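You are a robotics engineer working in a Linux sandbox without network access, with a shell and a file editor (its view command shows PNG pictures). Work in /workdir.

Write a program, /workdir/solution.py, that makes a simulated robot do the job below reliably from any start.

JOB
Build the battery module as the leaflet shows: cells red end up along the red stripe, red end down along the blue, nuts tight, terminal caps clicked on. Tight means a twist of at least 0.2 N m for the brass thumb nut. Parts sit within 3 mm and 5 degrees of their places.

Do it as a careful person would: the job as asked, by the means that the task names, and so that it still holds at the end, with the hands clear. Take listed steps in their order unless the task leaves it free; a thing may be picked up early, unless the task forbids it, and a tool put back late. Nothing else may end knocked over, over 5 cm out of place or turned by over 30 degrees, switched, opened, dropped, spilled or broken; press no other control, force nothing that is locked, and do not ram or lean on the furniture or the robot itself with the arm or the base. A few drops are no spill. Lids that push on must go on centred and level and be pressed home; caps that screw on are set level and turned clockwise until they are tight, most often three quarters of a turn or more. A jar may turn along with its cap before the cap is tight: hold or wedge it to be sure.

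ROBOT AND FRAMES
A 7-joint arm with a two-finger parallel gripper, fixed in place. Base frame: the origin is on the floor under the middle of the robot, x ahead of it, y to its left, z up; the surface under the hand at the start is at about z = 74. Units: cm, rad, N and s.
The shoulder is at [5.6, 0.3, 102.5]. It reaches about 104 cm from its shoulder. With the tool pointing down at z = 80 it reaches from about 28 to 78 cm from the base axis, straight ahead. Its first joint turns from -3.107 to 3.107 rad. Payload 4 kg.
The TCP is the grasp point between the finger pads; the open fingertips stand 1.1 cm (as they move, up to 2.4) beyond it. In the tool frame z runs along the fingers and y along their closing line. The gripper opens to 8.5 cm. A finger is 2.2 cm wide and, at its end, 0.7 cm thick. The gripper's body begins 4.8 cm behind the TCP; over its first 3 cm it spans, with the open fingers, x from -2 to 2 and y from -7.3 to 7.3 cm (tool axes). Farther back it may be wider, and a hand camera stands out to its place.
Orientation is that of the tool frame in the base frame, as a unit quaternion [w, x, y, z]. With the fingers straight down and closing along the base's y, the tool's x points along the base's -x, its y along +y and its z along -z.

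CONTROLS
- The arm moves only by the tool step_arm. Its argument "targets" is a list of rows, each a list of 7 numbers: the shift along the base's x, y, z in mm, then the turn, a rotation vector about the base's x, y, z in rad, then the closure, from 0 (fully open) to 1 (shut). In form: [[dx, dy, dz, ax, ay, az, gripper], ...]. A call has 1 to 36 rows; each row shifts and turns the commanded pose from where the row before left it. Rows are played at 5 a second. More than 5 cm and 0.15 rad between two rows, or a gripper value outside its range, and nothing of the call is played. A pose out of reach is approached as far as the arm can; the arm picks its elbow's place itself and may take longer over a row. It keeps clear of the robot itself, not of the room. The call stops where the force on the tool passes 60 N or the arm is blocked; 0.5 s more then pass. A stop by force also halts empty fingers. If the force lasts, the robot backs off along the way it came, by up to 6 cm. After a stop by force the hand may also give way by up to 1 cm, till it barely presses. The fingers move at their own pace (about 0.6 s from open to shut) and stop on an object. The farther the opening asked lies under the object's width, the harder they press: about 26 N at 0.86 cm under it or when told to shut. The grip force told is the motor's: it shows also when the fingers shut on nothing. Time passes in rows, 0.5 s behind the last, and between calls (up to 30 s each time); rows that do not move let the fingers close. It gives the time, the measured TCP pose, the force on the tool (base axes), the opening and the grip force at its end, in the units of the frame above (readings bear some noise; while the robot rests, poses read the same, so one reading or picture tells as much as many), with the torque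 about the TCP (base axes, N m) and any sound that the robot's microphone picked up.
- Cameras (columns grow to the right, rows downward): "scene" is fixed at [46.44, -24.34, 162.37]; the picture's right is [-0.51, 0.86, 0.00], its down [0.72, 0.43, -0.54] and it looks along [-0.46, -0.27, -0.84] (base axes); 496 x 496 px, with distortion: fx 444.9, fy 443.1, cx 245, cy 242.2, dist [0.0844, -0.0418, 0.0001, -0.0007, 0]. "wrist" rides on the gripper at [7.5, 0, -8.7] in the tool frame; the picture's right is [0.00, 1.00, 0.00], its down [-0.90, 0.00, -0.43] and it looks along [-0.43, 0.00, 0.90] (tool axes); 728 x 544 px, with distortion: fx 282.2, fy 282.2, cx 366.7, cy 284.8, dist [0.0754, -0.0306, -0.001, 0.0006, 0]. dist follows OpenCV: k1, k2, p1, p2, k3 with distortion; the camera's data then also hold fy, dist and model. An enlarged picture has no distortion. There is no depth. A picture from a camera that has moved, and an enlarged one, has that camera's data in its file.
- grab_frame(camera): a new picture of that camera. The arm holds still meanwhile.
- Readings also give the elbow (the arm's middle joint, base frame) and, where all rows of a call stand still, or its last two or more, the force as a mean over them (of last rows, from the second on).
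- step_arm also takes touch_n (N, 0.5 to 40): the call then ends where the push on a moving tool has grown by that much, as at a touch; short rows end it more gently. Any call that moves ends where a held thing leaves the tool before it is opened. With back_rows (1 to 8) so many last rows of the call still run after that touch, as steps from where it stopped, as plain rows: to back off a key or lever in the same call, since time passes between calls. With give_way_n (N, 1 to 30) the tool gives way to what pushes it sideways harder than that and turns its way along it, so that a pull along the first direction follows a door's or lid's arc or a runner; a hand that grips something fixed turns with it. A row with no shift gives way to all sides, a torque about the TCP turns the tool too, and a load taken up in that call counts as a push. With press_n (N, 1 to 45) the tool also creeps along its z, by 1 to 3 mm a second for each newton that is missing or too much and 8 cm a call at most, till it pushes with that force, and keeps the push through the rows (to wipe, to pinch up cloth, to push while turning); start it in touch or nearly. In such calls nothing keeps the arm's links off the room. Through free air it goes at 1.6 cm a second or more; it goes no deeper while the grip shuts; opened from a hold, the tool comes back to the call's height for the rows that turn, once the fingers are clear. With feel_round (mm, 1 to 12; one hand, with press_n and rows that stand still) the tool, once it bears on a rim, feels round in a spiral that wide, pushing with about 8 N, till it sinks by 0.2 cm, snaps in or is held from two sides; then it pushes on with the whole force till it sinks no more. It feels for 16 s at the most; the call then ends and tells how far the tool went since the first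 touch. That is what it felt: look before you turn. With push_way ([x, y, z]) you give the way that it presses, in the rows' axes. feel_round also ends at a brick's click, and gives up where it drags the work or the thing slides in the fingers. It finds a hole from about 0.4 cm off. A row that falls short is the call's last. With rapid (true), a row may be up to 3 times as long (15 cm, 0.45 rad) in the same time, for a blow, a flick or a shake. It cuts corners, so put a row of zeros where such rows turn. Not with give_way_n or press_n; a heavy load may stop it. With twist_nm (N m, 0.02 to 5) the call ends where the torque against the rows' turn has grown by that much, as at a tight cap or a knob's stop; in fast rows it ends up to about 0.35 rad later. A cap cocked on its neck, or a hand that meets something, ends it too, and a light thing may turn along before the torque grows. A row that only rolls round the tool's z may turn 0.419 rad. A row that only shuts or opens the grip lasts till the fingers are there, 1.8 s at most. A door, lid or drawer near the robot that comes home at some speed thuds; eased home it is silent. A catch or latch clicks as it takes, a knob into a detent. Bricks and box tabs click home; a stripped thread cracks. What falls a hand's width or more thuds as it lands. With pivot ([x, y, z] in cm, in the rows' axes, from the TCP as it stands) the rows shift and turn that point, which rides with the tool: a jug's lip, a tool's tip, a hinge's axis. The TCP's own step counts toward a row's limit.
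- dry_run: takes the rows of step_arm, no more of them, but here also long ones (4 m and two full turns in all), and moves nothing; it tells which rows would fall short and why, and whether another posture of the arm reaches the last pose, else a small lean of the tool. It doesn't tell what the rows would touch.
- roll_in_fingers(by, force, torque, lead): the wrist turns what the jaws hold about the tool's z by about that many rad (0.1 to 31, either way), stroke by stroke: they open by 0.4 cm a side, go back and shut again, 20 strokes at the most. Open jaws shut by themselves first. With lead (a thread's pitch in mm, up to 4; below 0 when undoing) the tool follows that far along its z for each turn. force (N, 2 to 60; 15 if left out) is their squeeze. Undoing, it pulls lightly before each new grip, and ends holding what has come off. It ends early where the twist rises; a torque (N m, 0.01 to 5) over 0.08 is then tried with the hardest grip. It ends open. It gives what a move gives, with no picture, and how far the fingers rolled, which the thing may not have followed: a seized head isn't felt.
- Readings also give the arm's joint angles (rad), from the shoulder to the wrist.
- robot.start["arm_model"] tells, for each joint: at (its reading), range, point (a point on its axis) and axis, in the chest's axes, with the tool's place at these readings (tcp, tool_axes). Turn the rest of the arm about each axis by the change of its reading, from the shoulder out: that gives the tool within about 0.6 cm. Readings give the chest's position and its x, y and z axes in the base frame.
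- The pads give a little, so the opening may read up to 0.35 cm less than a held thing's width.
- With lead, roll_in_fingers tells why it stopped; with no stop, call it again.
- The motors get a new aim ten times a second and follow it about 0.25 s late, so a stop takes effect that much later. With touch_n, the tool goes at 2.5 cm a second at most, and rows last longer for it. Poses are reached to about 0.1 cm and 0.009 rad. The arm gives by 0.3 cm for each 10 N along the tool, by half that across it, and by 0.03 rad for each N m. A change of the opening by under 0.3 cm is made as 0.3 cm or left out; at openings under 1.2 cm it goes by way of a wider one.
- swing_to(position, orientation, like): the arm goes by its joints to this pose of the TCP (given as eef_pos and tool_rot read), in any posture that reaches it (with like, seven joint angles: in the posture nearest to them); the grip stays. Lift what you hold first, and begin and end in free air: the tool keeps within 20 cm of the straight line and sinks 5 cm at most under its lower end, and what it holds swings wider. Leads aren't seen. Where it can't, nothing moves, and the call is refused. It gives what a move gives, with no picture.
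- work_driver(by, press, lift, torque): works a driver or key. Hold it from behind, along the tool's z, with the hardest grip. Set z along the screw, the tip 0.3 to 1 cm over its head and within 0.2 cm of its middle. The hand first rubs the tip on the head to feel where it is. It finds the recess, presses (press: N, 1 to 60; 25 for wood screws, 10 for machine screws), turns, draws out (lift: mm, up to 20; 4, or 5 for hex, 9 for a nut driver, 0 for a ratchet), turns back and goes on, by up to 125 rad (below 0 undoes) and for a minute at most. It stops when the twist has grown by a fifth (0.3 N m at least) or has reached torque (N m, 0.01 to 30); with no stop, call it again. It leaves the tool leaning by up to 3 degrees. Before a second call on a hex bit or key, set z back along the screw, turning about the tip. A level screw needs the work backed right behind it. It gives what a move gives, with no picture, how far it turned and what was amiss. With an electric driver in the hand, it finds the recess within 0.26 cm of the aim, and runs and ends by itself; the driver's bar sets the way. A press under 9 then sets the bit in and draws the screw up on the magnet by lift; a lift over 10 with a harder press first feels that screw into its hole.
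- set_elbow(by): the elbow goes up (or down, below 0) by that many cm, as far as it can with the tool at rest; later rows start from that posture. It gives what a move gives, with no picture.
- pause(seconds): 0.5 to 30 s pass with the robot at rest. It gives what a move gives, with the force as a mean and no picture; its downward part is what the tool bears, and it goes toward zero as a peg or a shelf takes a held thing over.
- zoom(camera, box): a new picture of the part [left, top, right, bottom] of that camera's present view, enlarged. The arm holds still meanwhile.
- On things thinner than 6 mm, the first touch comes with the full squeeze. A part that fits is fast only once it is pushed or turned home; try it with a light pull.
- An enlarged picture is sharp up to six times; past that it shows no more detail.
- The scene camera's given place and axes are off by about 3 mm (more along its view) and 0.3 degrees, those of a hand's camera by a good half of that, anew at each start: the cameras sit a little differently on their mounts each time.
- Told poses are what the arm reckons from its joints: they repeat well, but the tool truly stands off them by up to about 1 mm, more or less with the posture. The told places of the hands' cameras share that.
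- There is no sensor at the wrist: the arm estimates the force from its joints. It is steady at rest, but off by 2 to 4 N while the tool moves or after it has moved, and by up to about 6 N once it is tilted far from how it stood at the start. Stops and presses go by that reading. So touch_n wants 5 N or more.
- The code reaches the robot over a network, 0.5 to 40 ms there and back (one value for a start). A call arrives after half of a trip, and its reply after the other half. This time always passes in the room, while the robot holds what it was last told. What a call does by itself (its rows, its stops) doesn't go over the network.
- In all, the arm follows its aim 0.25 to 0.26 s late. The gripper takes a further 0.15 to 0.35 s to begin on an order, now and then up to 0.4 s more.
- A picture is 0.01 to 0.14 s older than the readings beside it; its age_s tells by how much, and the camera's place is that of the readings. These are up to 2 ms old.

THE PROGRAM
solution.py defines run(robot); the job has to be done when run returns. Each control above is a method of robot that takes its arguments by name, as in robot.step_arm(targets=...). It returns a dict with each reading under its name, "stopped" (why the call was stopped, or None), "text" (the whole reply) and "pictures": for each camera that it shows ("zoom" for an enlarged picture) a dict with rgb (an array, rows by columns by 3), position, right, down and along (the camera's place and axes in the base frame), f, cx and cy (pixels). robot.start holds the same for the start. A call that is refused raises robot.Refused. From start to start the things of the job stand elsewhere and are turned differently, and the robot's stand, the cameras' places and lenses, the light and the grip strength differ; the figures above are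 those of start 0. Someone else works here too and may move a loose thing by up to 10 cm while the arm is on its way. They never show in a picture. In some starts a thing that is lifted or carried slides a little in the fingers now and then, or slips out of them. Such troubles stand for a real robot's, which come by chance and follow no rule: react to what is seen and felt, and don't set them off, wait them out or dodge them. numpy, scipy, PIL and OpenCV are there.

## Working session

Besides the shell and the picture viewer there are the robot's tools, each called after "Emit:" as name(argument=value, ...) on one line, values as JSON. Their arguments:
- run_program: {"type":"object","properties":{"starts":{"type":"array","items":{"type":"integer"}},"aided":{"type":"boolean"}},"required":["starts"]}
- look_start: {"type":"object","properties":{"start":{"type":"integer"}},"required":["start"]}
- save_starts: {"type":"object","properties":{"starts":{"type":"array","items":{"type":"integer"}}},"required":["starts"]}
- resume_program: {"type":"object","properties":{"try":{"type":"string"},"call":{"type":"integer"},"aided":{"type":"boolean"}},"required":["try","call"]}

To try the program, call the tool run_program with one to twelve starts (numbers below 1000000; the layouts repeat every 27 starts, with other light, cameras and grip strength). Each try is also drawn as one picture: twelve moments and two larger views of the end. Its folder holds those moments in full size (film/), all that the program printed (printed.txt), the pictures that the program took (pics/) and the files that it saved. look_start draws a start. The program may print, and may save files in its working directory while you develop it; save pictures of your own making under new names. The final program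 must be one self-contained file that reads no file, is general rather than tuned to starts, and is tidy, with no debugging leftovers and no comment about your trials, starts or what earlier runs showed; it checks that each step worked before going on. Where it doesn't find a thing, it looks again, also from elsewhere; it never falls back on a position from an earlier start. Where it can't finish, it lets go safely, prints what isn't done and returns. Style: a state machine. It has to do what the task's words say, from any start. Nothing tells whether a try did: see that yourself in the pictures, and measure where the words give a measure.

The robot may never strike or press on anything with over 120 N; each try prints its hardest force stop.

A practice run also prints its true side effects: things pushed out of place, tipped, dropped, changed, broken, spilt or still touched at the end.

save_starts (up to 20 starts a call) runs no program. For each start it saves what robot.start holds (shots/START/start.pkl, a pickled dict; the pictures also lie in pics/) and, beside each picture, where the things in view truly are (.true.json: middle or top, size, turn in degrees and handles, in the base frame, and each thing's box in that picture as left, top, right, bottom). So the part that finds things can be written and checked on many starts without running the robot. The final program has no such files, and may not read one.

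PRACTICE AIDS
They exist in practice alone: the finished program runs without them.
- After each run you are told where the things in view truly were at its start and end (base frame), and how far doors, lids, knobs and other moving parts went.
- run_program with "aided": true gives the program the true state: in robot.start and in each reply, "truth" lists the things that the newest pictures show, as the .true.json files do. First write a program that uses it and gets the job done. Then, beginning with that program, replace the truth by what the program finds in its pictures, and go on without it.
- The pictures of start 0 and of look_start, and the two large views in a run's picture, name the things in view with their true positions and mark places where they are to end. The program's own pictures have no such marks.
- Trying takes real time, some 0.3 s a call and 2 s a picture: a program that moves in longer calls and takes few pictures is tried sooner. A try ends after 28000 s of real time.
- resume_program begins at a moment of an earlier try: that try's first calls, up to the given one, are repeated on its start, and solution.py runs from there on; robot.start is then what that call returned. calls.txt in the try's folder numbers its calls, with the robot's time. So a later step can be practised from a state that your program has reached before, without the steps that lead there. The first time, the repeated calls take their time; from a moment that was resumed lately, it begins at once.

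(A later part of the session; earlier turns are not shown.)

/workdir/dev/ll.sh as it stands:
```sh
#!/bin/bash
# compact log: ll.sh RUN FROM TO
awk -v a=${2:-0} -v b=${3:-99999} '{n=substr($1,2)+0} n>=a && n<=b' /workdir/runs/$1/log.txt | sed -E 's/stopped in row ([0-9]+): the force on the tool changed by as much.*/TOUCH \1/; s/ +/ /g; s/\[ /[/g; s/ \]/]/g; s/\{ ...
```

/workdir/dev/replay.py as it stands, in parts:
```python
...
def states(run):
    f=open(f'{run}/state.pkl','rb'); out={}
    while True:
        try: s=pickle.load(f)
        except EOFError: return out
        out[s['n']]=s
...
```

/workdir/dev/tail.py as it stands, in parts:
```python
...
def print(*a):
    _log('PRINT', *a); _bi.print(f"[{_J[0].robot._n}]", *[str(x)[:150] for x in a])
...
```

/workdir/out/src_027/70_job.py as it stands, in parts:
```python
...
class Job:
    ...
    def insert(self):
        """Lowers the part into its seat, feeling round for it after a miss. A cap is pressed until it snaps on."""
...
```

Emit:
run_program(starts=[14,15,16,17,18,19,20,21,22,23,24,25])

```text
start 14: the program ran to its end; ended at 1031 s after 407 calls; force stops 0; side effects: none; picture: runs/027_start14/film.png
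truly, at the start (base frame, cm): module base middle [63.8, -3.5, 79.0], turned 78.0 degrees; cooling plate middle [69.0, 26.7, 75.3], turned -80.0 degrees; upper cell frame middle [64.4, -34.8, 76.8], turned -81.0 degrees; clamp plate middle [73.8, -33.3, 75.6], turned -81.0 degrees; round battery cell middle [57.1, 25.3, 77.6], turned -91.0 degrees; round battery cell middle [57.0, 21.7, 77.6], turned -91.0 degrees; round battery cell middle [56.9, 18.1, 77.6], turned -91.0 degrees; round battery cell middle [47.7, 7.7, 77.2], turned 72.0 degrees; round battery cell middle [61.9, 25.2, 77.6], turned -91.0 degrees; round battery cell middle [61.8, 21.6, 77.6], turned -91.0 degrees; round battery cell middle [61.7, 18.0, 77.6], turned -91.0 degrees; round battery cell middle [61.7, 14.4, 77.6], turned -91.0 degrees; nickel bus bar middle [42.0, -9.7, 75.3], turned -41.0 degrees; copper bus bar middle [54.0, -36.0, 75.3], turned -86.0 degrees; red terminal cap middle [57.0, -25.9, 74.8], turned 16.0 degrees; black terminal cap middle [53.8, -11.7, 74.8], turned 50.0 degrees
truly, at the end (base frame, cm): module base middle [63.8, -3.5, 79.0], turned 78.0 degrees; upper cell frame middle [63.8, -3.5, 82.6], turned -102.0 degrees; clamp plate middle [63.8, -3.6, 82.7], turned 79.0 degrees; round battery cell middle [64.8, -7.7, 78.7], turned -102.0 degrees; round battery cell middle [65.3, -5.2, 78.7], turned -42.0 degrees; copper bus bar middle [62.1, -3.2, 83.3], turned 78.0 degrees; red terminal cap middle [66.1, -1.4, 84.4], turned 80.0 degrees; black terminal cap middle [61.6, -5.7, 84.3], turned 97.0 degrees; brass thumb nut middle [65.3, 3.9, 83.8], turned 70.0 degrees; brass thumb nut middle [62.3, -11.0, 83.8], turned 90.0 degrees; battery module leaflet middle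 [85.2, 0.1, 87.3], turned -91.0 degrees; graded cell holder middle [59.3, 19.8, 75.2], turned -91.0 degrees; plate rest middle [68.9, -34.1, 74.6], turned -81.0 degrees
[408] The module is built.

start 15: the program ran to its end; ended at 1072 s after 421 calls; force stops 0; side effects: none; picture: runs/027_start15/film.png
truly, at the start (base frame, cm): module base middle [48.7, -46.5, 79.0], turned 141.0 degrees; cooling plate middle [61.7, -41.1, 75.3], turned 90.0 degrees; upper cell frame middle [19.2, -74.8, 76.5], turned -145.0 degrees; clamp plate middle [34.0, -74.8, 75.6], turned -132.0 degrees; round battery cell middle [57.8, -24.4, 77.6], turned -166.0 degrees; round battery cell middle [54.3, -25.3, 77.6], turned -166.0 degrees; round battery cell middle [50.9, -26.2, 77.6], turned -166.0 degrees; round battery cell middle [30.0, -53.0, 77.2], turned 42.0 degrees; round battery cell middle [59.0, -29.1, 77.6], turned -166.0 degrees; round battery cell middle [55.5, -30.0, 77.6], turned -166.0 degrees; round battery cell middle [52.0, -30.9, 77.6], turned -166.0 degrees; round battery cell middle [48.6, -31.8, 77.6], turned -166.0 degrees; nickel bus bar middle [16.8, -64.5, 75.3], turned -115.0 degrees; copper bus bar middle [7.6, -46.8, 75.3], turned 35.0 degrees; red terminal cap middle [24.7, -56.2, 74.8], turned -139.0 degrees; black terminal cap middle [21.5, -53.5, 74.8], turned 116.0 degrees
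truly, at the end (base frame, cm): module base middle [47.8, -45.3, 79.0], turned 141.0 degrees; upper cell frame middle [47.9, -45.3, 82.6], turned 141.0 degrees; clamp plate middle [47.9, -45.3, 82.7], turned -39.0 degrees; round battery cell middle [46.0, -41.4, 78.7], turned 141.0 degrees; round battery cell middle [48.0, -43.1, 78.7], turned -159.0 degrees; round battery cell middle [47.7, -47.5, 78.7], turned 171.0 degrees; round battery cell middle [49.7, -49.1, 78.7], turned -108.0 degrees; round battery cell middle [50.0, -44.8, 78.7], turned 141.0 degrees; round battery cell middle [52.0, -46.4, 78.7], turned -159.0 degrees; nickel bus bar middle [49.0, -43.9, 83.3], turned 141.0 degrees; copper bus bar middle [46.7, -46.7, 83.3], turned 141.0 degrees; red terminal cap middle [47.0, -42.3, 84.4], turned -118.0 degrees; black terminal cap middle [48.8, -48.4, 84.3], turned 106.0 degrees; brass thumb nut middle [42.0, -40.5, 83.8], turned 15.0 degrees; brass thumb nut middle [53.7, -50.1, 83.8], turned 128.0 degrees; graded cell holder middle [53.2, -28.1, 75.2], turned -166.0 degrees
[422] The module is built.

start 16: the program ran to its end; ended at 1387 s after 420 calls; force stops 0; side effects: none; picture: runs/027_start16/film.png
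truly, at the start (base frame, cm): module base middle [49.8, -49.5, 79.0], turned 55.0 degrees; cooling plate middle [30.7, -25.0, 75.3], turned -146.0 degrees; upper cell frame middle [26.1, -61.2, 76.8], turned -132.0 degrees; clamp plate middle [33.1, -67.6, 75.6], turned -132.0 degrees; round battery cell middle [55.4, -21.2, 77.6], turned -136.0 degrees; round battery cell middle [52.8, -23.7, 77.6], turned -136.0 degrees; round battery cell middle [50.2, -26.2, 77.6], turned -136.0 degrees; round battery cell middle [36.7, -31.1, 77.2], turned 65.0 degrees; round battery cell middle [58.7, -24.6, 77.6], turned -136.0 degrees; round battery cell middle [56.1, -27.1, 77.6], turned -136.0 degrees; round battery cell middle [53.5, -29.6, 77.6], turned -136.0 degrees; round battery cell middle [50.9, -32.1, 77.6], turned -136.0 degrees; nickel bus bar middle [21.6, -42.6, 75.3], turned 107.0 degrees; copper bus bar middle [8.6, -45.8, 75.3], turned -178.0 degrees; red terminal cap middle [26.3, -51.5, 74.8], turned 60.0 degrees; black terminal cap middle [45.7, -39.4, 74.8], turned -115.0 degrees
truly, at the end (base frame, cm): module base middle [49.5, -48.8, 79.0], turned 55.0 degrees; upper cell frame middle [49.5, -48.8, 82.6], turned -125.0 degrees; clamp plate middle [49.5, -48.8, 82.7], turned -125.0 degrees; round battery cell middle [48.7, -53.0, 78.7], turned 177.0 degrees; round battery cell middle [47.3, -48.8, 78.7], turned -156.0 degrees; round battery cell middle [45.8, -50.9, 78.7], turned 156.0 degrees; round battery cell middle [48.7, -46.6, 78.7], turned -155.0 degrees; round battery cell middle [50.2, -44.5, 78.7], turned -125.0 degrees; copper bus bar middle [48.0, -47.8, 83.3], turned 55.0 degrees; red terminal cap middle [52.4, -47.7, 84.4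], turned 99.0 degrees; black terminal cap middle [46.5, -49.9, 84.3], turned -105.0 degrees; brass thumb nut middle [53.8, -42.5, 83.8], turned -90.0 degrees; brass thumb nut middle [45.1, -55.0, 83.8], turned 78.0 degrees; battery module leaflet middle [57.7, -73.9, 87.3], turned -129.0 degrees; plate rest middle [29.4, -64.2, 74.6], turned -132.0 degrees; graded cell holder middle [53.1, -26.6, 75.2], turned -136.0 degrees
[421] The module is built.

start 17: the program ran to its end; ended at 1294 s after 509 calls; force stops 0; side effects: none; picture: runs/027_start17/film.png
truly, at the start (base frame, cm): module base middle [66.1, -7.7, 79.0], turned 78.0 degrees; cooling plate middle [42.1, -4.1, 75.3], turned 25.0 degrees; upper cell frame middle [61.6, -34.7, 76.8], turned -69.0 degrees; clamp plate middle [70.5, -31.3, 75.6], turned -69.0 degrees; round battery cell middle [64.6, 20.3, 77.6], turned -56.0 degrees; round battery cell middle [66.6, 17.3, 77.6], turned -56.0 degrees; round battery cell middle [68.6, 14.4, 77.6], turned -56.0 degrees; round battery cell middle [55.5, 7.8, 77.2], turned -34.0 degrees; round battery cell middle [68.5, 23.0, 77.6], turned -56.0 degrees; round battery cell middle [70.6, 20.0, 77.6], turned -56.0 degrees; round battery cell middle [72.6, 17.0, 77.6], turned -56.0 degrees; round battery cell middle [74.6, 14.1, 77.6], turned -56.0 degrees; nickel bus bar middle [37.1, -15.1, 75.3], turned 75.0 degrees; copper bus bar middle [42.6, -36.9, 75.3], turned -63.0 degrees; red terminal cap middle [54.0, -16.5, 74.8], turned -54.0 degrees; black terminal cap middle [54.0, -11.7, 74.8], turned -127.0 degrees
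truly, at the end (base frame, cm): module base middle [66.1, -7.7, 79.0], turned 77.0 degrees; cooling plate middle [66.1, -7.7, 78.9], turned 77.0 degrees; upper cell frame middle [66.1, -7.7, 82.6], turned -103.0 degrees; clamp plate middle [66.2, -7.7, 82.7], turned 78.0 degrees; round battery cell middle [67.1, -11.9, 78.7], turned -88.0 degrees; round battery cell middle [64.1, -8.6, 78.7], turned -73.0 degrees; round battery cell middle [65.2, -3.5, 78.7], turned -86.0 degrees; round battery cell middle [63.5, -11.2, 78.7], turned -72.0 degrees; round battery cell middle [64.7, -6.1, 78.7], turned 62.0 degrees; copper bus bar middle [64.4, -7.4, 83.3], turned 77.0 degrees; red terminal cap middle [68.5, -5.6, 84.4], turned -7.0 degrees; black terminal cap middle [63.8, -9.9, 84.3], turned -50.0 degrees; brass thumb nut middle [64.5, -15.1, 83.8], turned -122.0 degrees; brass thumb nut middle [67.8, -0.3, 83.8], turned 67.0 degrees; battery module leaflet middle [87.8, -17.2, 87.3], turned -89.0 degrees; plate rest middle [65.9, -33.1, 74.6], turned -69.0 degrees
[131] Setback in bring: stopped in row 11: the held thing left the tool; the commanded pose is now the measured one
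[145] Setback in take: stopped in row 5: the held thing left the tool; the commanded pose is now the measured one
[177] Setback in take: stopped in row 4: the held thing left the tool; the commanded pose is now the measured one
[382] Setback in take: stopped in row 3: the held thing left the tool; the commanded pose is now the measured one
[510] The module is built.

start 18: the program ran to its end; ended at 1040 s after 407 calls; force stops 0; side effects: none; picture: runs/027_start18/film.png
truly, at the start (base frame, cm): module base middle [64.7, 3.4, 79.0], turned 79.0 degrees; cooling plate middle [40.8, 29.4, 75.3], turned 128.0 degrees; upper cell frame middle [59.9, -28.2, 76.8], turned 50.0 degrees; clamp plate middle [72.4, -26.6, 75.6], turned -108.0 degrees; round battery cell middle [65.8, 32.0, 77.6], turned -81.0 degrees; round battery cell middle [66.4, 28.4, 77.6], turned -81.0 degrees; round battery cell middle [67.0, 24.9, 77.6], turned -81.0 degrees; round battery cell middle [47.3, 9.7, 77.2], turned -101.0 degrees; round battery cell middle [70.5, 32.8, 77.6], turned -81.0 degrees; round battery cell middle [71.1, 29.2, 77.6], turned -81.0 degrees; round battery cell middle [71.7, 25.7, 77.6], turned -81.0 degrees; round battery cell middle [72.3, 22.1, 77.6], turned -81.0 degrees; nickel bus bar middle [40.4, -3.5, 75.3], turned -23.0 degrees; copper bus bar middle [43.8, -23.5, 75.3], turned -56.0 degrees; red terminal cap middle [49.9, 0.1, 74.8], turned 102.0 degrees; black terminal cap middle [40.6, -15.2, 74.8], turned 93.0 degrees
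truly, at the end (base frame, cm): module base middle [64.7, 3.4, 79.0], turned 79.0 degrees; upper cell frame middle [64.8, 3.4, 82.6], turned 79.0 degrees; clamp plate middle [64.8, 3.4, 82.7], turned 78.0 degrees; round battery cell middle [65.8, -0.8, 78.7], turned -71.0 degrees; round battery cell middle [62.2, -0.1, 78.7], turned -71.0 degrees; round battery cell middle [63.7, 7.6, 78.7], turned 2.0 degrees; round battery cell middle [63.2, 5.0, 78.7], turned -72.0 degrees; round battery cell middle [62.7, 2.5, 78.7], turned -87.0 degrees; copper bus bar middle [63.0, 3.8, 83.3], turned 79.0 degrees; red terminal cap middle [67.1, 5.6, 84.4], turned -179.0 degrees; black terminal cap middle [62.5, 1.2, 84.3], turned 96.0 degrees; brass thumb nut middle [66.2, 10.9, 83.8], turned 29.0 degrees; brass thumb nut middle [63.2, -4.0, 83.8], turned 36.0 degrees; battery module leaflet middle [90.2, 11.8, 87.3], turned -94.0 degrees; graded cell holder middle [69.0, 27.0, 75.2], turned -81.0 degrees; plate rest middle [67.6, -25.1, 74.6], turned -108.0 degrees
[408] The module is built.

start 19: the program ran to its end; ended at 1196 s after 413 calls; force stops 0; side effects: none; picture: runs/027_start19/film.png
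truly, at the start (base frame, cm): module base middle [66.0, -6.1, 79.0], turned -2.0 degrees; cooling plate middle [45.5, 9.0, 75.3], turned 121.0 degrees; upper cell frame middle [43.7, -12.9, 75.6], turned -88.0 degrees; clamp plate middle [71.7, -30.3, 75.6], turned -91.0 degrees; round battery cell middle [65.6, 19.2, 77.6], turned -64.0 degrees; round battery cell middle [67.2, 16.0, 77.6], turned -64.0 degrees; round battery cell middle [68.8, 12.7, 77.6], turned -64.0 degrees; round battery cell middle [55.0, 6.6, 77.2], turned 150.0 degrees; round battery cell middle [69.9, 21.3, 77.6], turned -64.0 degrees; round battery cell middle [71.5, 18.1, 77.6], turned -64.0 degrees; round battery cell middle [73.1, 14.8, 77.6], turned -64.0 degrees; round battery cell middle [74.7, 11.6, 77.6], turned -64.0 degrees; nickel bus bar middle [49.8, -26.6, 75.3], turned 154.0 degrees; copper bus bar middle [51.8, -43.8, 75.3], turned 140.0 degrees; red terminal cap middle [51.4, -20.4, 74.8], turned -119.0 degrees; black terminal cap middle [46.3, -32.7, 74.8], turned -10.0 degrees
truly, at the end (base frame, cm): module base middle [66.0, -6.1, 79.0], turned -3.0 degrees; upper cell frame middle [66.0, -6.1, 82.6], turned 178.0 degrees; clamp plate middle [66.0, -6.1, 82.7], turned -2.0 degrees; round battery cell middle [62.2, -4.1, 78.7], turned -33.0 degrees; round battery cell middle [70.0, -4.4, 78.7], turned -136.0 degrees; round battery cell middle [64.8, -4.2, 78.7], turned -33.0 degrees; round battery cell middle [67.4, -4.3, 78.7], turned -17.0 degrees; copper bus bar middle [66.1, -4.3, 83.3], turned -2.0 degrees; red terminal cap middle [68.5, -8.0, 84.4], turned -61.0 degrees; black terminal cap middle [63.5, -4.2, 84.3], turned -12.0 degrees; brass thumb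 nut middle [73.6, -6.4, 83.8], turned -63.0 degrees; brass thumb nut middle [58.4, -5.7, 83.8], turned 60.0 degrees; graded cell holder middle [70.1, 15.4, 75.2], turned -64.0 degrees; battery module leaflet middle [90.7, -16.4, 87.3], turned -84.0 degrees; plate rest middle [66.7, -30.3, 74.6], turned -91.0 degrees
[414] The module is built.

start 20: the program ran to its end; ended at 1045 s after 409 calls; force stops 0; side effects: none; picture: runs/027_start20/film.png
truly, at the start (base frame, cm): module base middle [66.9, -3.2, 79.0], turned -99.0 degrees; cooling plate middle [46.2, 11.7, 75.3], turned -88.0 degrees; upper cell frame middle [60.3, -35.5, 76.8], turned -99.0 degrees; clamp plate middle [70.9, -33.8, 75.6], turned -87.0 degrees; round battery cell middle [62.0, 26.1, 77.6], turned -86.0 degrees; round battery cell middle [62.3, 22.5, 77.6], turned -86.0 degrees; round battery cell middle [62.6, 18.9, 77.6], turned -86.0 degrees; round battery cell middle [46.4, 3.5, 77.2], turned -20.0 degrees; round battery cell middle [66.8, 26.4, 77.6], turned -86.0 degrees; round battery cell middle [67.1, 22.9, 77.6], turned -86.0 degrees; round battery cell middle [67.3, 19.3, 77.6], turned -86.0 degrees; round battery cell middle [67.6, 15.7, 77.6], turned -86.0 degrees; nickel bus bar middle [48.3, -30.8, 75.3], turned -59.0 degrees; copper bus bar middle [39.1, -18.9, 75.3], turned 106.0 degrees; red terminal cap middle [57.2, -11.2, 74.8], turned -51.0 degrees; black terminal cap middle [51.1, -10.4, 74.8], turned -89.0 degrees
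truly, at the end (base frame, cm): module base middle [66.9, -3.3, 79.0], turned -99.0 degrees; upper cell frame middle [67.0, -3.3, 82.6], turned -98.0 degrees; clamp plate middle [66.9, -3.2, 82.7], turned 82.0 degrees; round battery cell middle [64.6, -6.8, 78.7], turned -99.0 degrees; round battery cell middle [65.0, -4.3, 78.7], turned -39.0 degrees; round battery cell middle [68.9, -2.3, 78.7], turned -69.0 degrees; round battery cell middle [69.3, 0.3, 78.7], turned -65.0 degrees; round battery cell middle [68.6, -4.8, 78.7], turned -69.0 degrees; round battery cell middle [65.4, -1.7, 78.7], turned -99.0 degrees; round battery cell middle [65.8, 0.9, 78.7], turned -84.0 degrees; round battery cell middle [68.2, -7.4, 78.7], turned -99.0 degrees; nickel bus bar middle [65.2, -3.0, 83.3], turned -98.0 degrees; copper bus bar middle [68.7, -3.5, 83.3], turned -98.0 degrees; red terminal cap middle [64.8, -5.6, 84.4], turned 0.0 degrees; black terminal cap middle [69.1, -1.0, 84.3], turned -97.0 degrees; brass thumb nut middle [65.8, -10.8, 83.8], turned -80.0 degrees
[410] The module is built.

start 21: the program ran to its end; ended at 1475 s after 716 calls; force stops 0; side effects: none; picture: runs/027_start21/film.png
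truly, at the start (base frame, cm): module base middle [4.3, -67.1, 79.0], turned -86.0 degrees; cooling plate middle [18.8, -69.6, 75.3], turned -152.0 degrees; upper cell frame middle [-18.3, -57.3, 76.3], turned -52.0 degrees; clamp plate middle [-19.6, -71.2, 75.6], turned 176.0 degrees; round battery cell middle [41.0, -62.8, 77.6], turned 161.0 degrees; round battery cell middle [37.6, -61.6, 77.6], turned 161.0 degrees; round battery cell middle [34.2, -60.4, 77.6], turned 161.0 degrees; round battery cell middle [14.5, -57.4, 77.2], turned -21.0 degrees; round battery cell middle [39.4, -67.3, 77.6], turned 161.0 degrees; round battery cell middle [36.0, -66.1, 77.6], turned 161.0 degrees; round battery cell middle [32.6, -64.9, 77.6], turned 161.0 degrees; round battery cell middle [29.2, -63.7, 77.6], turned 161.0 degrees; nickel bus bar middle [14.1, -44.3, 75.3], turned 78.0 degrees; copper bus bar middle [6.0, -36.6, 75.3], turned -92.0 degrees; red terminal cap middle [-5.5, -42.6, 74.8], turned -60.0 degrees; black terminal cap middle [7.2, -51.5, 74.8], turned -171.0 degrees
truly, at the end (base frame, cm): module base middle [1.3, -61.8, 79.0], turned -86.0 degrees; upper cell frame middle [1.3, -61.8, 82.6], turned -86.0 degrees; clamp plate middle [1.3, -61.8, 82.7], turned -86.0 degrees; round battery cell middle [-0.5, -60.7, 78.7], turned 139.0 degrees; round battery cell middle [-0.8, -58.1, 78.7], turned 124.0 degrees; round battery cell middle [3.1, -60.4, 78.7], turned 124.0 degrees; round battery cell middle [3.4, -65.6, 78.7], turned 174.0 degrees; round battery cell middle [3.2, -63.0, 78.7], turned 124.0 degrees; round battery cell middle [-0.2, -65.9, 78.7], turned 139.0 degrees; round battery cell middle [-0.4, -63.3, 78.7], turned 106.0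 degrees; round battery cell middle [2.8, -57.8, 78.7], turned 95.0 degrees; nickel bus bar middle [3.1, -61.7, 83.3], turned 94.0 degrees; copper bus bar middle [-0.5, -62.0, 83.3], turned 94.0 degrees; red terminal cap middle [17.0, -57.1, 74.8], turned -62.0 degrees; black terminal cap middle [7.2, -51.5, 74.8], turned -171.0 degrees; brass thumb nut middle [0.8, -54.3, 83.8], turned -174.0 degrees
[415] Setback in insert: the part does not go in
[454] Setback in insert: the part does not go in
[494] Setback in insert: the part does not go in
[534] Setback in insert: the part does not go in
[577] Setback in insert: the part does not go in
[618] Setback in insert: the part does not go in
[661] Setback in insert: the part does not go in
[707] Setback in insert: the part does not go in
[717] Not done: red cap, black cap

start 22: the program ran to its end; ended at 1108 s after 564 calls; force stops 0; side effects: none; picture: runs/027_start22/film.png
truly, at the start (base frame, cm): module base middle [35.7, -2.4, 79.0], turned 90.0 degrees; cooling plate middle [72.3, 8.0, 75.3], turned 125.0 degrees; upper cell frame middle [65.4, -22.7, 76.8], turned -87.0 degrees; clamp plate middle [74.9, -22.1, 75.6], turned -87.0 degrees; round battery cell middle [59.0, 28.4, 77.6], turned -115.0 degrees; round battery cell middle [57.5, 25.1, 77.6], turned -115.0 degrees; round battery cell middle [56.0, 21.9, 77.6], turned -115.0 degrees; round battery cell middle [46.9, 17.9, 77.2], turned -99.0 degrees; round battery cell middle [63.3, 26.4, 77.6], turned -115.0 degrees; round battery cell middle [61.8, 23.1, 77.6], turned -115.0 degrees; round battery cell middle [60.3, 19.9, 77.6], turned -115.0 degrees; round battery cell middle [58.8, 16.6, 77.6], turned -115.0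 degrees; nickel bus bar middle [64.6, -7.6, 75.3], turned -2.0 degrees; copper bus bar middle [53.1, -14.2, 75.3], turned 89.0 degrees; red terminal cap middle [67.3, -3.4, 74.8], turned -57.0 degrees; black terminal cap middle [47.7, -8.3, 74.8], turned -100.0 degrees
truly, at the end (base frame, cm): module base middle [45.6, -3.2, 79.0], turned 89.0 degrees; cooling plate middle [72.3, 8.0, 75.3], turned 125.0 degrees; upper cell frame middle [65.4, -22.7, 76.8], turned -87.0 degrees; clamp plate middle [74.9, -22.1, 75.6], turned -87.0 degrees; round battery cell middle [59.0, 28.4, 77.6], turned -115.0 degrees; round battery cell middle [57.5, 25.1, 77.6], turned -115.0 degrees; round battery cell middle [56.0, 21.9, 77.6], turned -115.0 degrees; round battery cell middle [46.9, 17.9, 77.2], turned -99.0 degrees; round battery cell middle [63.3, 26.4, 77.6], turned -115.0 degrees; round battery cell middle [61.8, 23.1, 77.6], turned -115.0 degrees; round battery cell middle [60.3, 19.9, 77.6], turned -115.0 degrees; round battery cell middle [58.8, 16.6, 77.6], turned -115.0 degrees; nickel bus bar middle [64.6, -7.6, 75.3], turned -2.0 degrees; copper bus bar middle [53.1, -14.2, 75.3], turned 89.0 degrees; red terminal cap middle [67.3, -3.4, 74.8], turned -57.0 degrees; black terminal cap middle [51.3, -8.4, 74.8], turned -99.0 degrees
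[458] Setback in choose: the part for the cooling plate was not found
[501] Setback in choose: the part for the cooling plate was not found
[521] Setback in drag: no grip was found for the cooling plate
[564] Setback in take: the part is not between the fingers
[565] Not done: cooling plate, cell 1 on the blue side, cell 2 on the blue side, cell 3 on the blue side, cell 4 on the blue side, cell 1 on the red side, c

start 23: the program ran to its end; ended at 1160 s after 434 calls; force stops 0; side effects: none; picture: runs/027_start23/film.png
truly, at the start (base frame, cm): module base middle [55.1, -47.1, 79.0], turned -46.0 degrees; cooling plate middle [77.4, -28.5, 75.3], turned 144.0 degrees; upper cell frame middle [40.8, -57.2, 76.8], turned -133.0 degrees; clamp plate middle [47.8, -63.7, 75.6], turned -133.0 degrees; round battery cell middle [65.8, -11.6, 77.6], turned -127.0 degrees; round battery cell middle [63.7, -14.5, 77.6], turned -127.0 degrees; round battery cell middle [61.5, -17.4, 77.6], turned -127.0 degrees; round battery cell middle [40.8, -29.9, 77.2], turned -83.0 degrees; round battery cell middle [69.7, -14.5, 77.6], turned -127.0 degrees; round battery cell middle [67.5, -17.4, 77.6], turned -127.0 degrees; round battery cell middle [65.3, -20.3, 77.6], turned -127.0 degrees; round battery cell middle [63.2, -23.2, 77.6], turned -127.0 degrees; nickel bus bar middle [27.9, -41.6, 75.3], turned -113.0 degrees; copper bus bar middle [33.5, -51.3, 75.3], turned -144.0 degrees; red terminal cap middle [58.6, -36.6, 74.8], turned -153.0 degrees; black terminal cap middle [16.4, -49.0, 74.8], turned -17.0 degrees
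truly, at the end (base frame, cm): module base middle [52.2, -40.6, 79.0], turned -55.0 degrees; upper cell frame middle [52.2, -40.6, 82.6], turned -55.0 degrees; clamp plate middle [52.2, -40.5, 82.7], turned -55.0 degrees; round battery cell middle [54.5, -40.6, 78.7], turned 155.0 degrees; round battery cell middle [55.9, -42.7, 78.7], turned 32.0 degrees; round battery cell middle [53.0, -38.5, 78.7], turned 157.0 degrees; round battery cell middle [51.5, -36.3, 78.7], turned 125.0 degrees; copper bus bar middle [53.7, -39.5, 83.3], turned -55.0 degrees; red terminal cap middle [52.2, -43.7, 84.4], turned -73.0 degrees; black terminal cap middle [52.2, -37.4, 84.3], turned -16.0 degrees; brass thumb nut middle [56.6, -46.8, 83.8], turned -134.0 degrees; brass thumb nut middle [47.9, -34.3, 83.8], turned -52.0 degrees; graded cell holder middle [64.5, -17.4, 75.2], turned -127.0 degrees; plate rest middle [44.1, -60.3, 74.6], turned -133.0 degrees; battery module leaflet middle [75.3, -61.1, 87.3], turned -131.0 degrees
[435] The module is built.

start 24: the program ran to its end; ended at 1105 s after 432 calls; force stops 0; side effects: none; picture: runs/027_start24/film.png
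truly, at the start (base frame, cm): module base middle [47.2, -55.6, 79.0], turned -63.0 degrees; cooling plate middle [67.9, -39.5, 75.3], turned 32.0 degrees; upper cell frame middle [21.3, -71.2, 76.6], turned -128.0 degrees; clamp plate middle [35.2, -72.6, 75.6], turned -133.0 degrees; round battery cell middle [61.2, -20.6, 77.6], turned -140.0 degrees; round battery cell middle [58.5, -22.9, 77.6], turned -140.0 degrees; round battery cell middle [55.7, -25.2, 77.6], turned -140.0 degrees; round battery cell middle [56.6, -41.0, 77.2], turned -152.0 degrees; round battery cell middle [64.3, -24.3, 77.6], turned -140.0 degrees; round battery cell middle [61.5, -26.6, 77.6], turned -140.0 degrees; round battery cell middle [58.8, -28.9, 77.6], turned -140.0 degrees; round battery cell middle [56.0, -31.2, 77.6], turned -140.0 degrees; nickel bus bar middle [10.7, -47.3, 75.3], turned 138.0 degrees; copper bus bar middle [27.7, -34.4, 75.3], turned 110.0 degrees; red terminal cap middle [21.7, -41.6, 74.8], turned 107.0 degrees; black terminal cap middle [28.5, -49.2, 74.8], turned -89.0 degrees
truly, at the end (base frame, cm): module base middle [41.4, -50.6, 79.0], turned -63.0 degrees; cooling plate middle [41.5, -50.6, 78.9], turned -63.0 degrees; upper cell frame middle [41.4, -50.6, 82.6], turned -62.0 degrees; clamp plate middle [41.4, -50.5, 82.7], turned -62.0 degrees; round battery cell middle [38.0, -47.9, 78.7], turned 117.0 degrees; round battery cell middle [39.3, -50.2, 78.7], turned -138.0 degrees; round battery cell middle [40.4, -52.5, 78.7], turned 117.0 degrees; round battery cell middle [41.6, -54.8, 78.7], turned -140.0 degrees; nickel bus bar middle [39.8, -51.4, 83.3], turned -62.0 degrees; copper bus bar middle [43.0, -49.7, 83.3], turned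 -62.0 degrees; red terminal cap middle [41.0, -53.7, 84.4], turned 119.0 degrees; black terminal cap middle [41.8, -47.4, 84.3], turned -31.0 degrees; brass thumb nut middle [44.9, -57.3, 83.8], turned -47.0 degrees; brass thumb nut middle [37.9, -43.8, 83.8], turned -128.0 degrees; plate rest middle [31.5, -69.2, 74.6], turned -133.0 degrees; graded cell holder middle [58.6, -25.9, 75.2], turned -140.0 degrees
[32] Setback in bring: stopped in row 6: the held thing left the tool; the commanded pose is now the measured one
[433] The module is built.

start 25: the program ran to its end; ended at 1114 s after 433 calls; force stops 0; side effects: none; picture: runs/027_start25/film.png
truly, at the start (base frame, cm): module base middle [66.3, -4.7, 79.0], turned -158.0 degrees; cooling plate middle [49.9, 19.9, 75.3], turned 109.0 degrees; upper cell frame middle [61.5, -27.2, 76.8], turned -99.0 degrees; clamp plate middle [70.9, -28.8, 75.6], turned -99.0 degrees; round battery cell middle [65.0, 22.8, 77.6], turned -120.0 degrees; round battery cell middle [63.2, 19.7, 77.6], turned -120.0 degrees; round battery cell middle [61.4, 16.6, 77.6], turned -120.0 degrees; round battery cell middle [59.6, 13.5, 77.6], turned -120.0 degrees; round battery cell middle [69.2, 20.4, 77.6], turned -120.0 degrees; round battery cell middle [67.4, 17.3, 77.6], turned -120.0 degrees; round battery cell middle [65.5, 14.2, 77.6], turned -120.0 degrees; round battery cell middle [63.7, 11.1, 77.6], turned -120.0 degrees; nickel bus bar middle [40.9, -22.2, 75.3], turned 53.0 degrees; copper bus bar middle [45.4, 4.0, 75.3], turned -39.0 degrees; red terminal cap middle [44.7, -8.2, 74.8], turned -95.0 degrees; black terminal cap middle [53.4, -37.1, 74.8], turned -6.0 degrees
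truly, at the end (base frame, cm): module base middle [66.2, -4.7, 79.0], turned -158.0 degrees; cooling plate middle [66.3, -4.7, 78.9], turned 22.0 degrees; upper cell frame middle [66.3, -4.7, 82.6], turned -158.0 degrees; clamp plate middle [66.2, -4.7, 82.7], turned -158.0 degrees; round battery cell middle [70.5, -4.9, 78.7], turned 98.0 degrees; round battery cell middle [65.7, -6.8, 78.7], turned -128.0 degrees; round battery cell middle [63.3, -7.8, 78.7], turned -128.0 degrees; round battery cell middle [68.1, -5.9, 78.7], turned -128.0 degrees; nickel bus bar middle [65.6, -3.0, 83.3], turned -158.0 degrees; copper bus bar middle [66.9, -6.3, 83.3], turned -158.0 degrees; red terminal cap middle [63.2, -4.0, 84.4], turned -43.0 degrees; black terminal cap middle [69.4, -5.4, 84.3], turned 1.0 degrees; brass thumb nut middle [73.3, -1.8, 83.8], turned -160.0 degrees; brass thumb nut middle [59.2, -7.6, 83.8], turned -35.0 degrees; battery module leaflet middle [90.1, -1.8, 87.3], turned -90.0 degrees; graded cell holder middle [64.4, 16.9, 75.2], turned -120.0 degrees
[224] Setback in take: stopped in row 3: the held thing left the tool; the commanded pose is now the measured one
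[339] Setback in take: stopped in row 3: the held thing left the tool; the commanded pose is now the measured one
[434] The module is built.
```

```bash
cd /workdir; W=190 dev/ll.sh 027_start21 380 420 | grep -vE "update" | cut -c1-190
```

```text
[380 939s] roll_in_fingers {'by': 15.0, 'force': 30, 'lead': 1.0, 'torque': 0.32} p [1.92, -69.41, 85.94] F [-0.6, -0.2, 1.2] w 3.81 j37 0.3 -0.5 it turns too hard, or the strokes slip, at a
[381 984s] roll_in_fingers {'by': 3.0, 'force': 30, 'lead': 1.0, 'torque': 0.32} p [1.91, -69.4, 85.93] F [0.2, 0.0, 1.2] w 3.81 j37 0.3 -0.3 the twist at the wrist rose to the torque asked 
[381 1015s] STATE verify tightening of the first nut
[382 1015s] 2r [0.005 0.073 3.354] p [1.95, -69.34, 89.38] F [0.8, 0.6, 2.4] w 3.81 j37 0.3 -0.3 
[383 1016s] 2r [0. 0. 0.] p [1.97, -69.34, 89.3] F [0.7, 0.9, 2.0] w 3.81 j37 0.3 -0.3 
[384 1017s] set_elbow {'by': 30} p [1.97, -69.34, 89.3] F [0.5, 0.7, 2.1] w 3.81 j37 0.3 -0.3 
[385 1017s] 2r [0. 0. 0.] p [1.97, -69.34, 89.31] F [0.6, 0.9, 2.1] w 8.51 j37 0.3 -0.3 
[386 1019s] fit 386 module sup 0.85 sh 0.88 d [0.016 0.021 0.015] r [-0. -0. 0.002] at [1.3 -61.815 74.015]
[386 1019s] fit 386 nut sup 0.90 sh 1.00 d [-0.002 -0.043 0.108] r [0.007 -0.006 -0.] at [1.862 -69.437 83.174]
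[386 1019s] STATE choose red cap
[386 1019s] STATE choose_grip red cap
[386 1019s] STATE approach red cap
[387 1019s] 12r [-7.578 26.765 -4.5] p [-5.63, -42.54, 84.84] F [-0.1, -0.5, 2.2] w 8.51 j37 0.3 -0.1 
[388 1023s] STATE approach red cap
[388 1023s] STATE take red cap
[388 1023s] plan red cap mounts cost 0.99 w 1.5 open 2.9 z [0. 0. -1.] way [0. 0. 1.] c [0. 0. 0.9]
[389 1023s] 4r [0.103 -0.004 -3.626] p [-5.54, -42.55, 81.22] F [-1.0, 0.0, 2.1] w 2.91 j37 0.3 -0.0 
[390 1026s] 10r [0.012 -0.006 -4.513] T9 p [-5.55, -42.5, 76.69] F [-0.2, 0.3, 2.1] w 2.88 j37 0.2 -0.0 
[391 1028s] fit 391 red cap sup 0.88 sh 1.00 d [-0.007 0.006 0.] r [0. 0. -0.] at [-5.523 -42.555 74.]
[392 1028s] 2r [0. 0. 0.] p [-5.62, -42.58, 76.7] F [-0.1, -0.1, 1.9] w 1.48 j37 0.2 -0.0 
[393 1030s] 3r [0. 0. 3.5] p [-5.53, -42.58, 80.21] F [-0.2, 0.1, 2.0] w 1.48 j37 0.3 -0.0 
[393 1031s] STATE bring red cap
[394 1031s] 10r [5.187 -22.057 8.248] p [-0.36, -64.65, 88.4] F [0.4, 0.9, 1.6] w 1.48 j37 0.2 -0.0 
[395 1033s] fit 395 red cap sup 0.92 sh 1.00 d [-0.004 -0.006 0.019] r [-0. -0. 0.] at [-0.355 -64.571 85.681]
[395 1033s] fit 395 red cap sup 0.92 sh 1.00 d [-0.057 -0.007 0.079] r [-0. -0.018 -0.] at [-0.342 -64.504 85.621]
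[395 1033s] STATE align red cap
[396 1033s] 1r [0.005 0.01 -0.025] p [-0.38, -64.57, 88.41] F [0.0, 0.8, 1.6] w 1.48 j37 0.2 -0.0 
[397 1034s] 2r [0.019 -0.029 -0.586] T9 p [-0.3, -64.64, 87.82] F [0.7, 0.4, 2.6] w 1.48 j37 0.2 -0.0 
[398 1035s] fit 398 red cap sup 0.81 sh 0.88 d [0.006 0.048 0.002] r [-0. -0.003 0.] at [-0.321 -64.573 85.099]
[398 1035s] fit 398 red cap sup 0.80 sh 0.88 d [0.006 0.049 -0.007] r [-0.003 -0.016 -0.] at [-0.322 -64.56 85.108]
[398 1035s] fit 398 module sup 0.70 sh 0.38 d [0.046 0.058 -0.03] r [0. -0.001 0.002] at [1.33 -61.778 73.97]
[399 1035s] 1r [0.081 0.053 -0.031] p [-0.25, -64.53, 87.86] F [0.4, 0.4, 2.9] w 1.48 j37 0.2 -0.0 
[400 1036s] 1r [-0.006 -0.023 -0.036] p [-0.33, -64.62, 87.75] F [-0.3, -0.4, 2.3] w 1.48 j37 0.2 -0.0 
[401 1037s] 1r [0.034 0.022 0.019] p [-0.25, -64.55, 87.78] F [-0.1, -0.4, 2.7] w 1.48 j37 0.2 -0.0 
[401 1038s] STATE insert red cap
[402 1038s] 12r [-0.003 -0.012 -2.326] T26 p [-0.25, -64.55, 86.29] F [-0.2, 3.4, 12.3] w 1.48 j37 0.2 0.0 
[403 1041s] 1r [-0.003 -0.001 2.33] p [-0.24, -64.62, 87.9] F [-0.8, 0.1, 2.4] w 1.48 j37 0.2 0.0 
[403 1042s] STATE align red cap
[404 1042s] 1r [-0.011 0.022 0.056] p [-0.29, -64.55, 87.91] F [-0.1, 0.2, 2.5] w 1.48 j37 0.2 -0.0 
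[405 1042s] 1r [0.014 -0.013 -0.117] T9 p [-0.24, -64.57, 87.87] F [0.1, -0.4, 3.4] w 1.48 j37 0.2 -0.0 
[406 1043s] fit 406 red cap sup 0.80 sh 0.87 d [0.008 0.003 0.051] r [-0. -0.002 -0.] at [-0.282 -64.507 85.098]
[406 1043s] fit 406 red cap sup 0.80 sh 0.87 d [0.018 0.005 0.03] r [-0.003 -0.012 -0.] at [-0.286 -64.508 85.119]
[406 1043s] fit 406 module sup 0.64 sh 0.39 d [0.021 0.029 0.005] r [0. -0.003 -0.] at [1.304 -61.807 74.005]
[407 1043s] 1r [-0.045 -0.011 0.084] p [-0.25, -64.56, 87.86] F [0.1, -0.3, 3.3] w 1.48 j37 0.2 -0.0 
[407 1044s] STATE insert red cap
[408 1044s] 13r [-0.022 -0.013 -2.444] T30 p [-0.27, -64.59, 86.28] F [1.0, 5.1, 13.8] w 1.48 j37 0.2 0.0 
[409 1047s] 1r [-0.007 -0. 2.45] p [-0.25, -64.54, 87.77] F [-0.5, -0.3, 2.0] w 1.48 j37 0.2 0.0 
[409 1048s] STATE align red cap
[410 1048s] 1r [-0.028 -0.023 0.051] p [-0.29, -64.63, 87.91] F [0.0, -0.3, 3.0] w 1.48 j37 0.2 -0.0 
[411 1048s] 1r [-0.008 0.022 -0.019] T9 p [-0.36, -64.61, 87.86] F [0.2, -0.4, 1.3] w 1.48 j37 0.2 -0.0 
[412 1049s] fit 412 red cap sup 0.80 sh 0.86 d [0.003 0.01 -0.077] r [-0.001 -0.002 -0.] at [-0.405 -64.555 85.165]
[412 1049s] fit 412 red cap sup 0.81 sh 0.86 d [0.01 0.011 -0.093] r [-0.004 -0.01 -0.] at [-0.409 -64.554 85.181]
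[412 1049s] fit 412 module sup 0.67 sh 0.38 d [0.053 0.029 -0.05] r [0. -0.002 -0.] at [1.337 -61.807 73.95]
[413 1049s] 1r [0.052 0.002 -0.131] p [-0.22, -64.58, 87.75] F [-0.2, -0.3, 1.4] w 1.48 j37 0.2 -0.0 
[413 1050s] STATE insert red cap
[414 1050s] 13r [-0.012 -0.002 -2.575] T34 p [-0.28, -64.57, 86.27] F [1.4, 5.0, 17.5] w 1.48 j37 0.2 0.0 
[415 1053s] 1r [-0.005 -0.001 2.57] p [-0.26, -64.58, 87.65] F [-0.6, 0.8, 0.6] w 1.48 j37 0.2 -0.0 
[415 1054s] PRINT Setback in insert: the part does not go in
[415 1054s] STATE recover red cap
[416 1054s] 1r [0. 0. 0.501] p [-0.28, -64.6, 88.24] F [-0.2, 0.2, 1.0] w 1.48 j37 0.2 -0.0 
[416 1055s] STATE set_down red cap
[416 1055s] plan red cap to [17. -57. 74.] side [-0. -0. -1.] cost 0.04 w 1.5 open 2.9 z [0. 0. -1.] way [0. 0. 1.] c [0. 0. 0.9]
[417 1055s] 9r [17.29 7.528 -7.023] p [17.03, -57.04, 81.25] F [0.0, -0.3, 2.0] w 1.48 j37 0.3 -0.6 
[418 1057s] fit 418 red cap sup 0.82 sh 0.86 d [-0.001 -0.011 0.011] r [-0. -0. 0.] at [17.015 -56.988 78.544]
[418 1057s] fit 418 red cap sup 0.81 sh 0.86 d [-0.042 -0.008 0.061] r [-0.002 -0.011 -0.] at [17.041 -56.943 78.494]
[419 1057s] 8r [-0.014 -0.006 -3.616] T9 p [17.02, -57.07, 77.56] F [-0.1, 1.0, 1.8] w 1.48 j37 0.3 -0.6 
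[420 1060s] 6r [0. 0. -1.1] T6 p [17.02, -57.1, 76.68] F [0.2, -0.3, 3.3] w 1.48 j37 0.3 -0.6 
```

View /workdir/runs/027_start21/film.png

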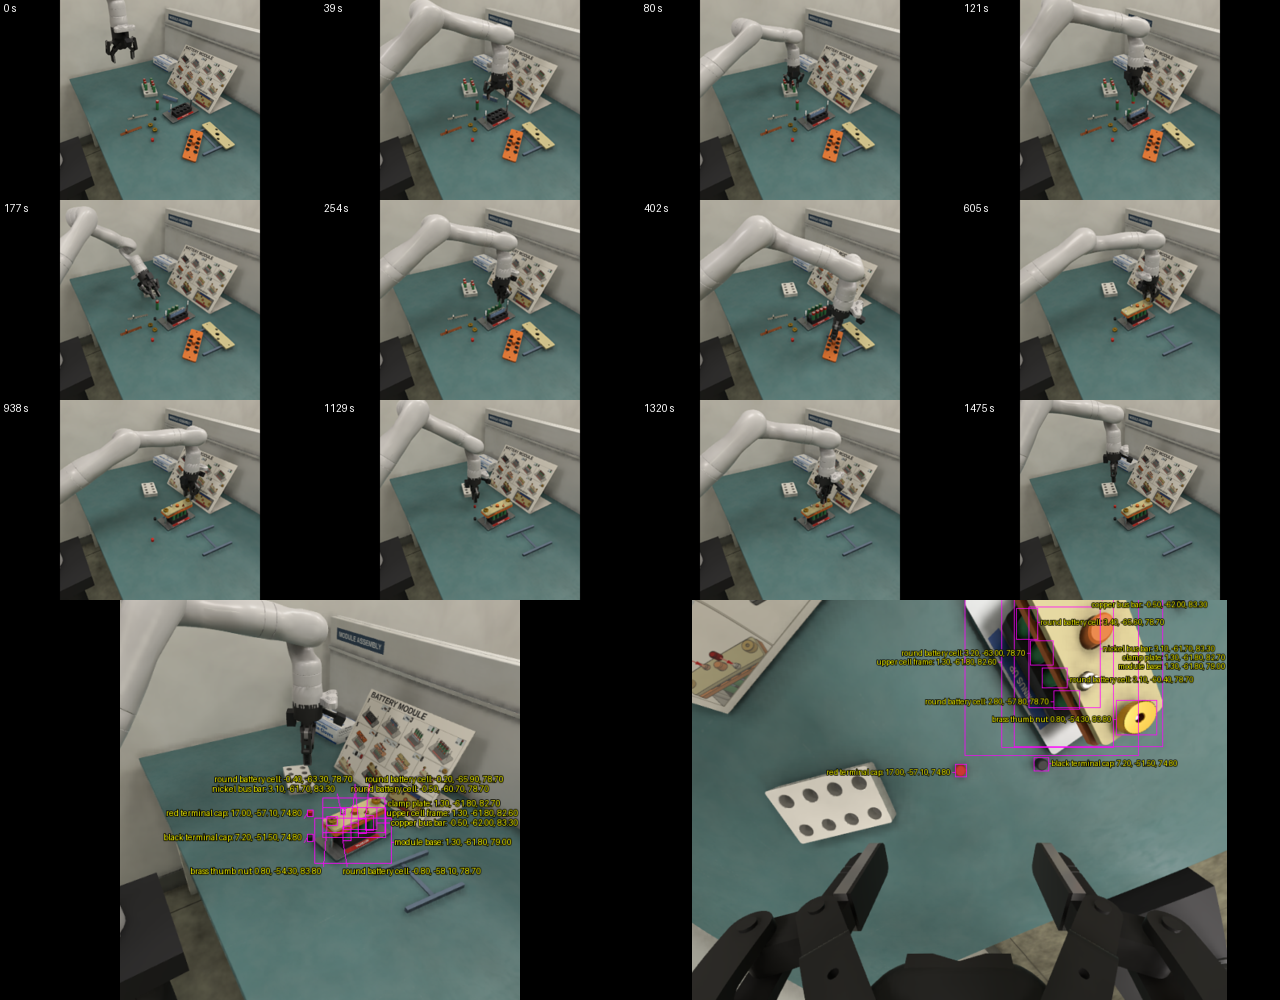

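```bash
cd /workdir && cat > dev/t_warm.py <<'EOF'
import sys; sys.path.insert(0,'/workdir/dev')
from lib import *; import replay as R
run='/workdir/runs/'+sys.argv[1]; last=None
for n,s in R.states(run).items():
    b=[(T[:2,3].round(0).tolist(),round(wa,2)) for a,T,m,wa,sh in s['things'] if a=='bar']; b.sort()
    if b!=last: print(n,b)
    last=b
EOF
python dev/t_warm.py 027_start21 | head -30; grep -n "warmth" src/*.py; sed -n '/^NEUTRAL/,/^class View/p' src/30_vision.py
```

```text
5 []
7 [([6.0, -36.0], 0.91), ([14.0, -44.0], 0.11)]
17 [([6.0, -36.0], 0.97), ([14.0, -44.0], 0.11)]
46 [([6.0, -37.0], 0.97), ([14.0, -44.0], 0.11)]
57 [([6.0, -37.0], 0.97), ([14.0, -44.0], 0.12)]
173 [([6.0, -37.0], 1.02), ([14.0, -44.0], 0.12)]
240 [([6.0, -37.0], 1.03), ([14.0, -44.0], 1.33)]
248 [([6.0, -37.0], 1.06), ([14.0, -44.0], 1.33)]
255 [([6.0, -37.0], 1.06)]
272 [([6.0, -37.0], 1.07)]
278 []
src/30_vision.py:47:    return Colours(maps, warmth=warm - cold, balance=balance)
src/40_world.py:70:    warmth: float = 0.0         # how coppery it has looked
src/40_world.py:223:    def note_warmth(view, bar, T):
src/40_world.py:225:        warmth = view.lookup(view.colours['warmth'], spots)[view.lookup(view.clear, spots)]
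src/40_world.py:226:        if len(warmth) > 8:
src/40_world.py:227:            bar.warmth = max(bar.warmth, float(np.percentile(warmth, 70)))
src/40_world.py:261:                self.note_warmth(view, thing, fit.pose)
src/40_world.py:291:            self.note_warmth(view, thing, fit.pose)
src/40_world.py:375:                        other.warmth, other.sure = max(other.warmth, thing.warmth), thing.sure
src/40_world.py:415:        best.sure, best.warmth = True, max(best.warmth, thing.warmth)
src/70_job.py:288:        return [thing for thing in things if thing.warmth > COPPER_WARMTH] if self.step.copper else things
NEUTRAL = (0.0, 0.0, 130.0)     # colour cast toward red and toward blue, and the table's brightness


def colour_maps(rgb, valid, balance):
    """For each colour name, how well each pixel matches it (0 to 1).

    The table's teal serves as the reference for colour cast and brightness; where little of it
    shows, the given balance does. Overexposed pixels match every colour that may have burnt out.
    """
    red, green, blue = np.moveaxis(cv2.GaussianBlur(rgb, (0, 0), 0.6) + 6, -1, 0)
    burnt_red, burnt = ramp(red, 250, 257), ramp(np.minimum(red, green), 250, 257)
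    warm, cold = np.log(red / green), np.log(blue / green)
    table = valid & (np.abs(warm + 0.3) < 0.15) & (np.abs(cold + 0.02) < 0.12) & (green > 60)
    level = balance[2]
    if table.mean() > 0.15:
        balance = np.median(warm[table]) + 0.28, np.median(cold[table]) + 0.015, np.median(green[table])
        share, total = (cv2.resize(cv2.GaussianBlur(image[::4, ::4].astype(np.float32), (0, 0), 7), green.shape[::-1])
                        for image in (table, table * green))
        level = (total + 0.02 * balance[2]) / (share + 0.02)
    warm, cold = warm - balance[0], cold - balance[1]
    light = np.log(green / level)
    grey = ramp(warm, -0.19, -0.11) * ramp(warm, 0.25, 0.15) * ramp(cold, -0.2, -0.12) * ramp(cold, 0.16, 0.09)
    teal = ramp(warm, -0.1, -0.17) * ramp(warm, -0.75, -0.6) * ramp(cold, -0.17, -0.1) * ramp(cold, 0.12, 0.06)
    maps = {
        'table': teal * ramp(light, -0.9, -0.55) * ramp(light, 0.45, 0.3),
        'green': ramp(cold, -0.08, -0.17) * ramp(warm, -0.1, -0.22),
        'red': ramp(warm, 0.12, 0.3) * ramp(cold + 0.2 * warm, -0.25, -0.12),
        'orange': ramp(warm + 0.15 * (burnt_red - burnt), 0.1, 0.22) * ramp(cold + 0.2 * warm, -0.08, -0.2),
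        'yellow': ramp(cold, -0.08, -0.15) * ramp(warm + 0.4 * cold, 0.12, 0.04) * ramp(warm, -0.2, -0.1),
        'blue': ramp(cold, 0.03, 0.09),
        'dark': np.maximum(grey * ramp(light, -0.05, -0.25), ramp(light, -0.4, -0.65) * ramp(warm, 0.3, 0.2)
                           * ramp(np.abs(cold), 0.25, 0.15)),
        'metal': np.maximum(grey * ramp(light, -0.6, -0.35), ramp(light, 0.25, 0.4) * ramp(cold, -0.16, -0.1)),
        'paper': ramp(warm, -0.09, -0.03) * ramp(light, -0.15, 0.1),
    }
    maps['brass'] = maps['yellow'] * ramp(cold, -0.38, -0.5)
    maps['yellow'] = np.maximum(maps['yellow'], burnt)
    for name in ('metal', 'paper'):
        maps[name] = np.maximum(maps[name], burnt * ramp(cold, -0.2, -0.12))
    maps['ground'] = np.maximum(maps['table'], maps['blue'] * ramp(cold, 0.5, 0.4))
    maps['cell'] = np.maximum(maps['green'], maps['red'])
    maps['bar'] = np.maximum(maps['metal'], ramp(warm, 0.0, 0.08) * ramp(cold + 0.2 * warm, 0.05, 0.0))
    return Colours(maps, warmth=warm - cold, balance=balance)


class Colours(dict):
    """Colour maps that also answer to names like 'not red' and 'metal or blue'."""

    def __missing__(self, name):
        if name.startswith('not '):
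            self[name] = 1 - self[name[4:]]
        else:
            first, second = name.split(' or ')
            self[name] = np.maximum(self[first], self[second])
        return self[name]


class View:
```

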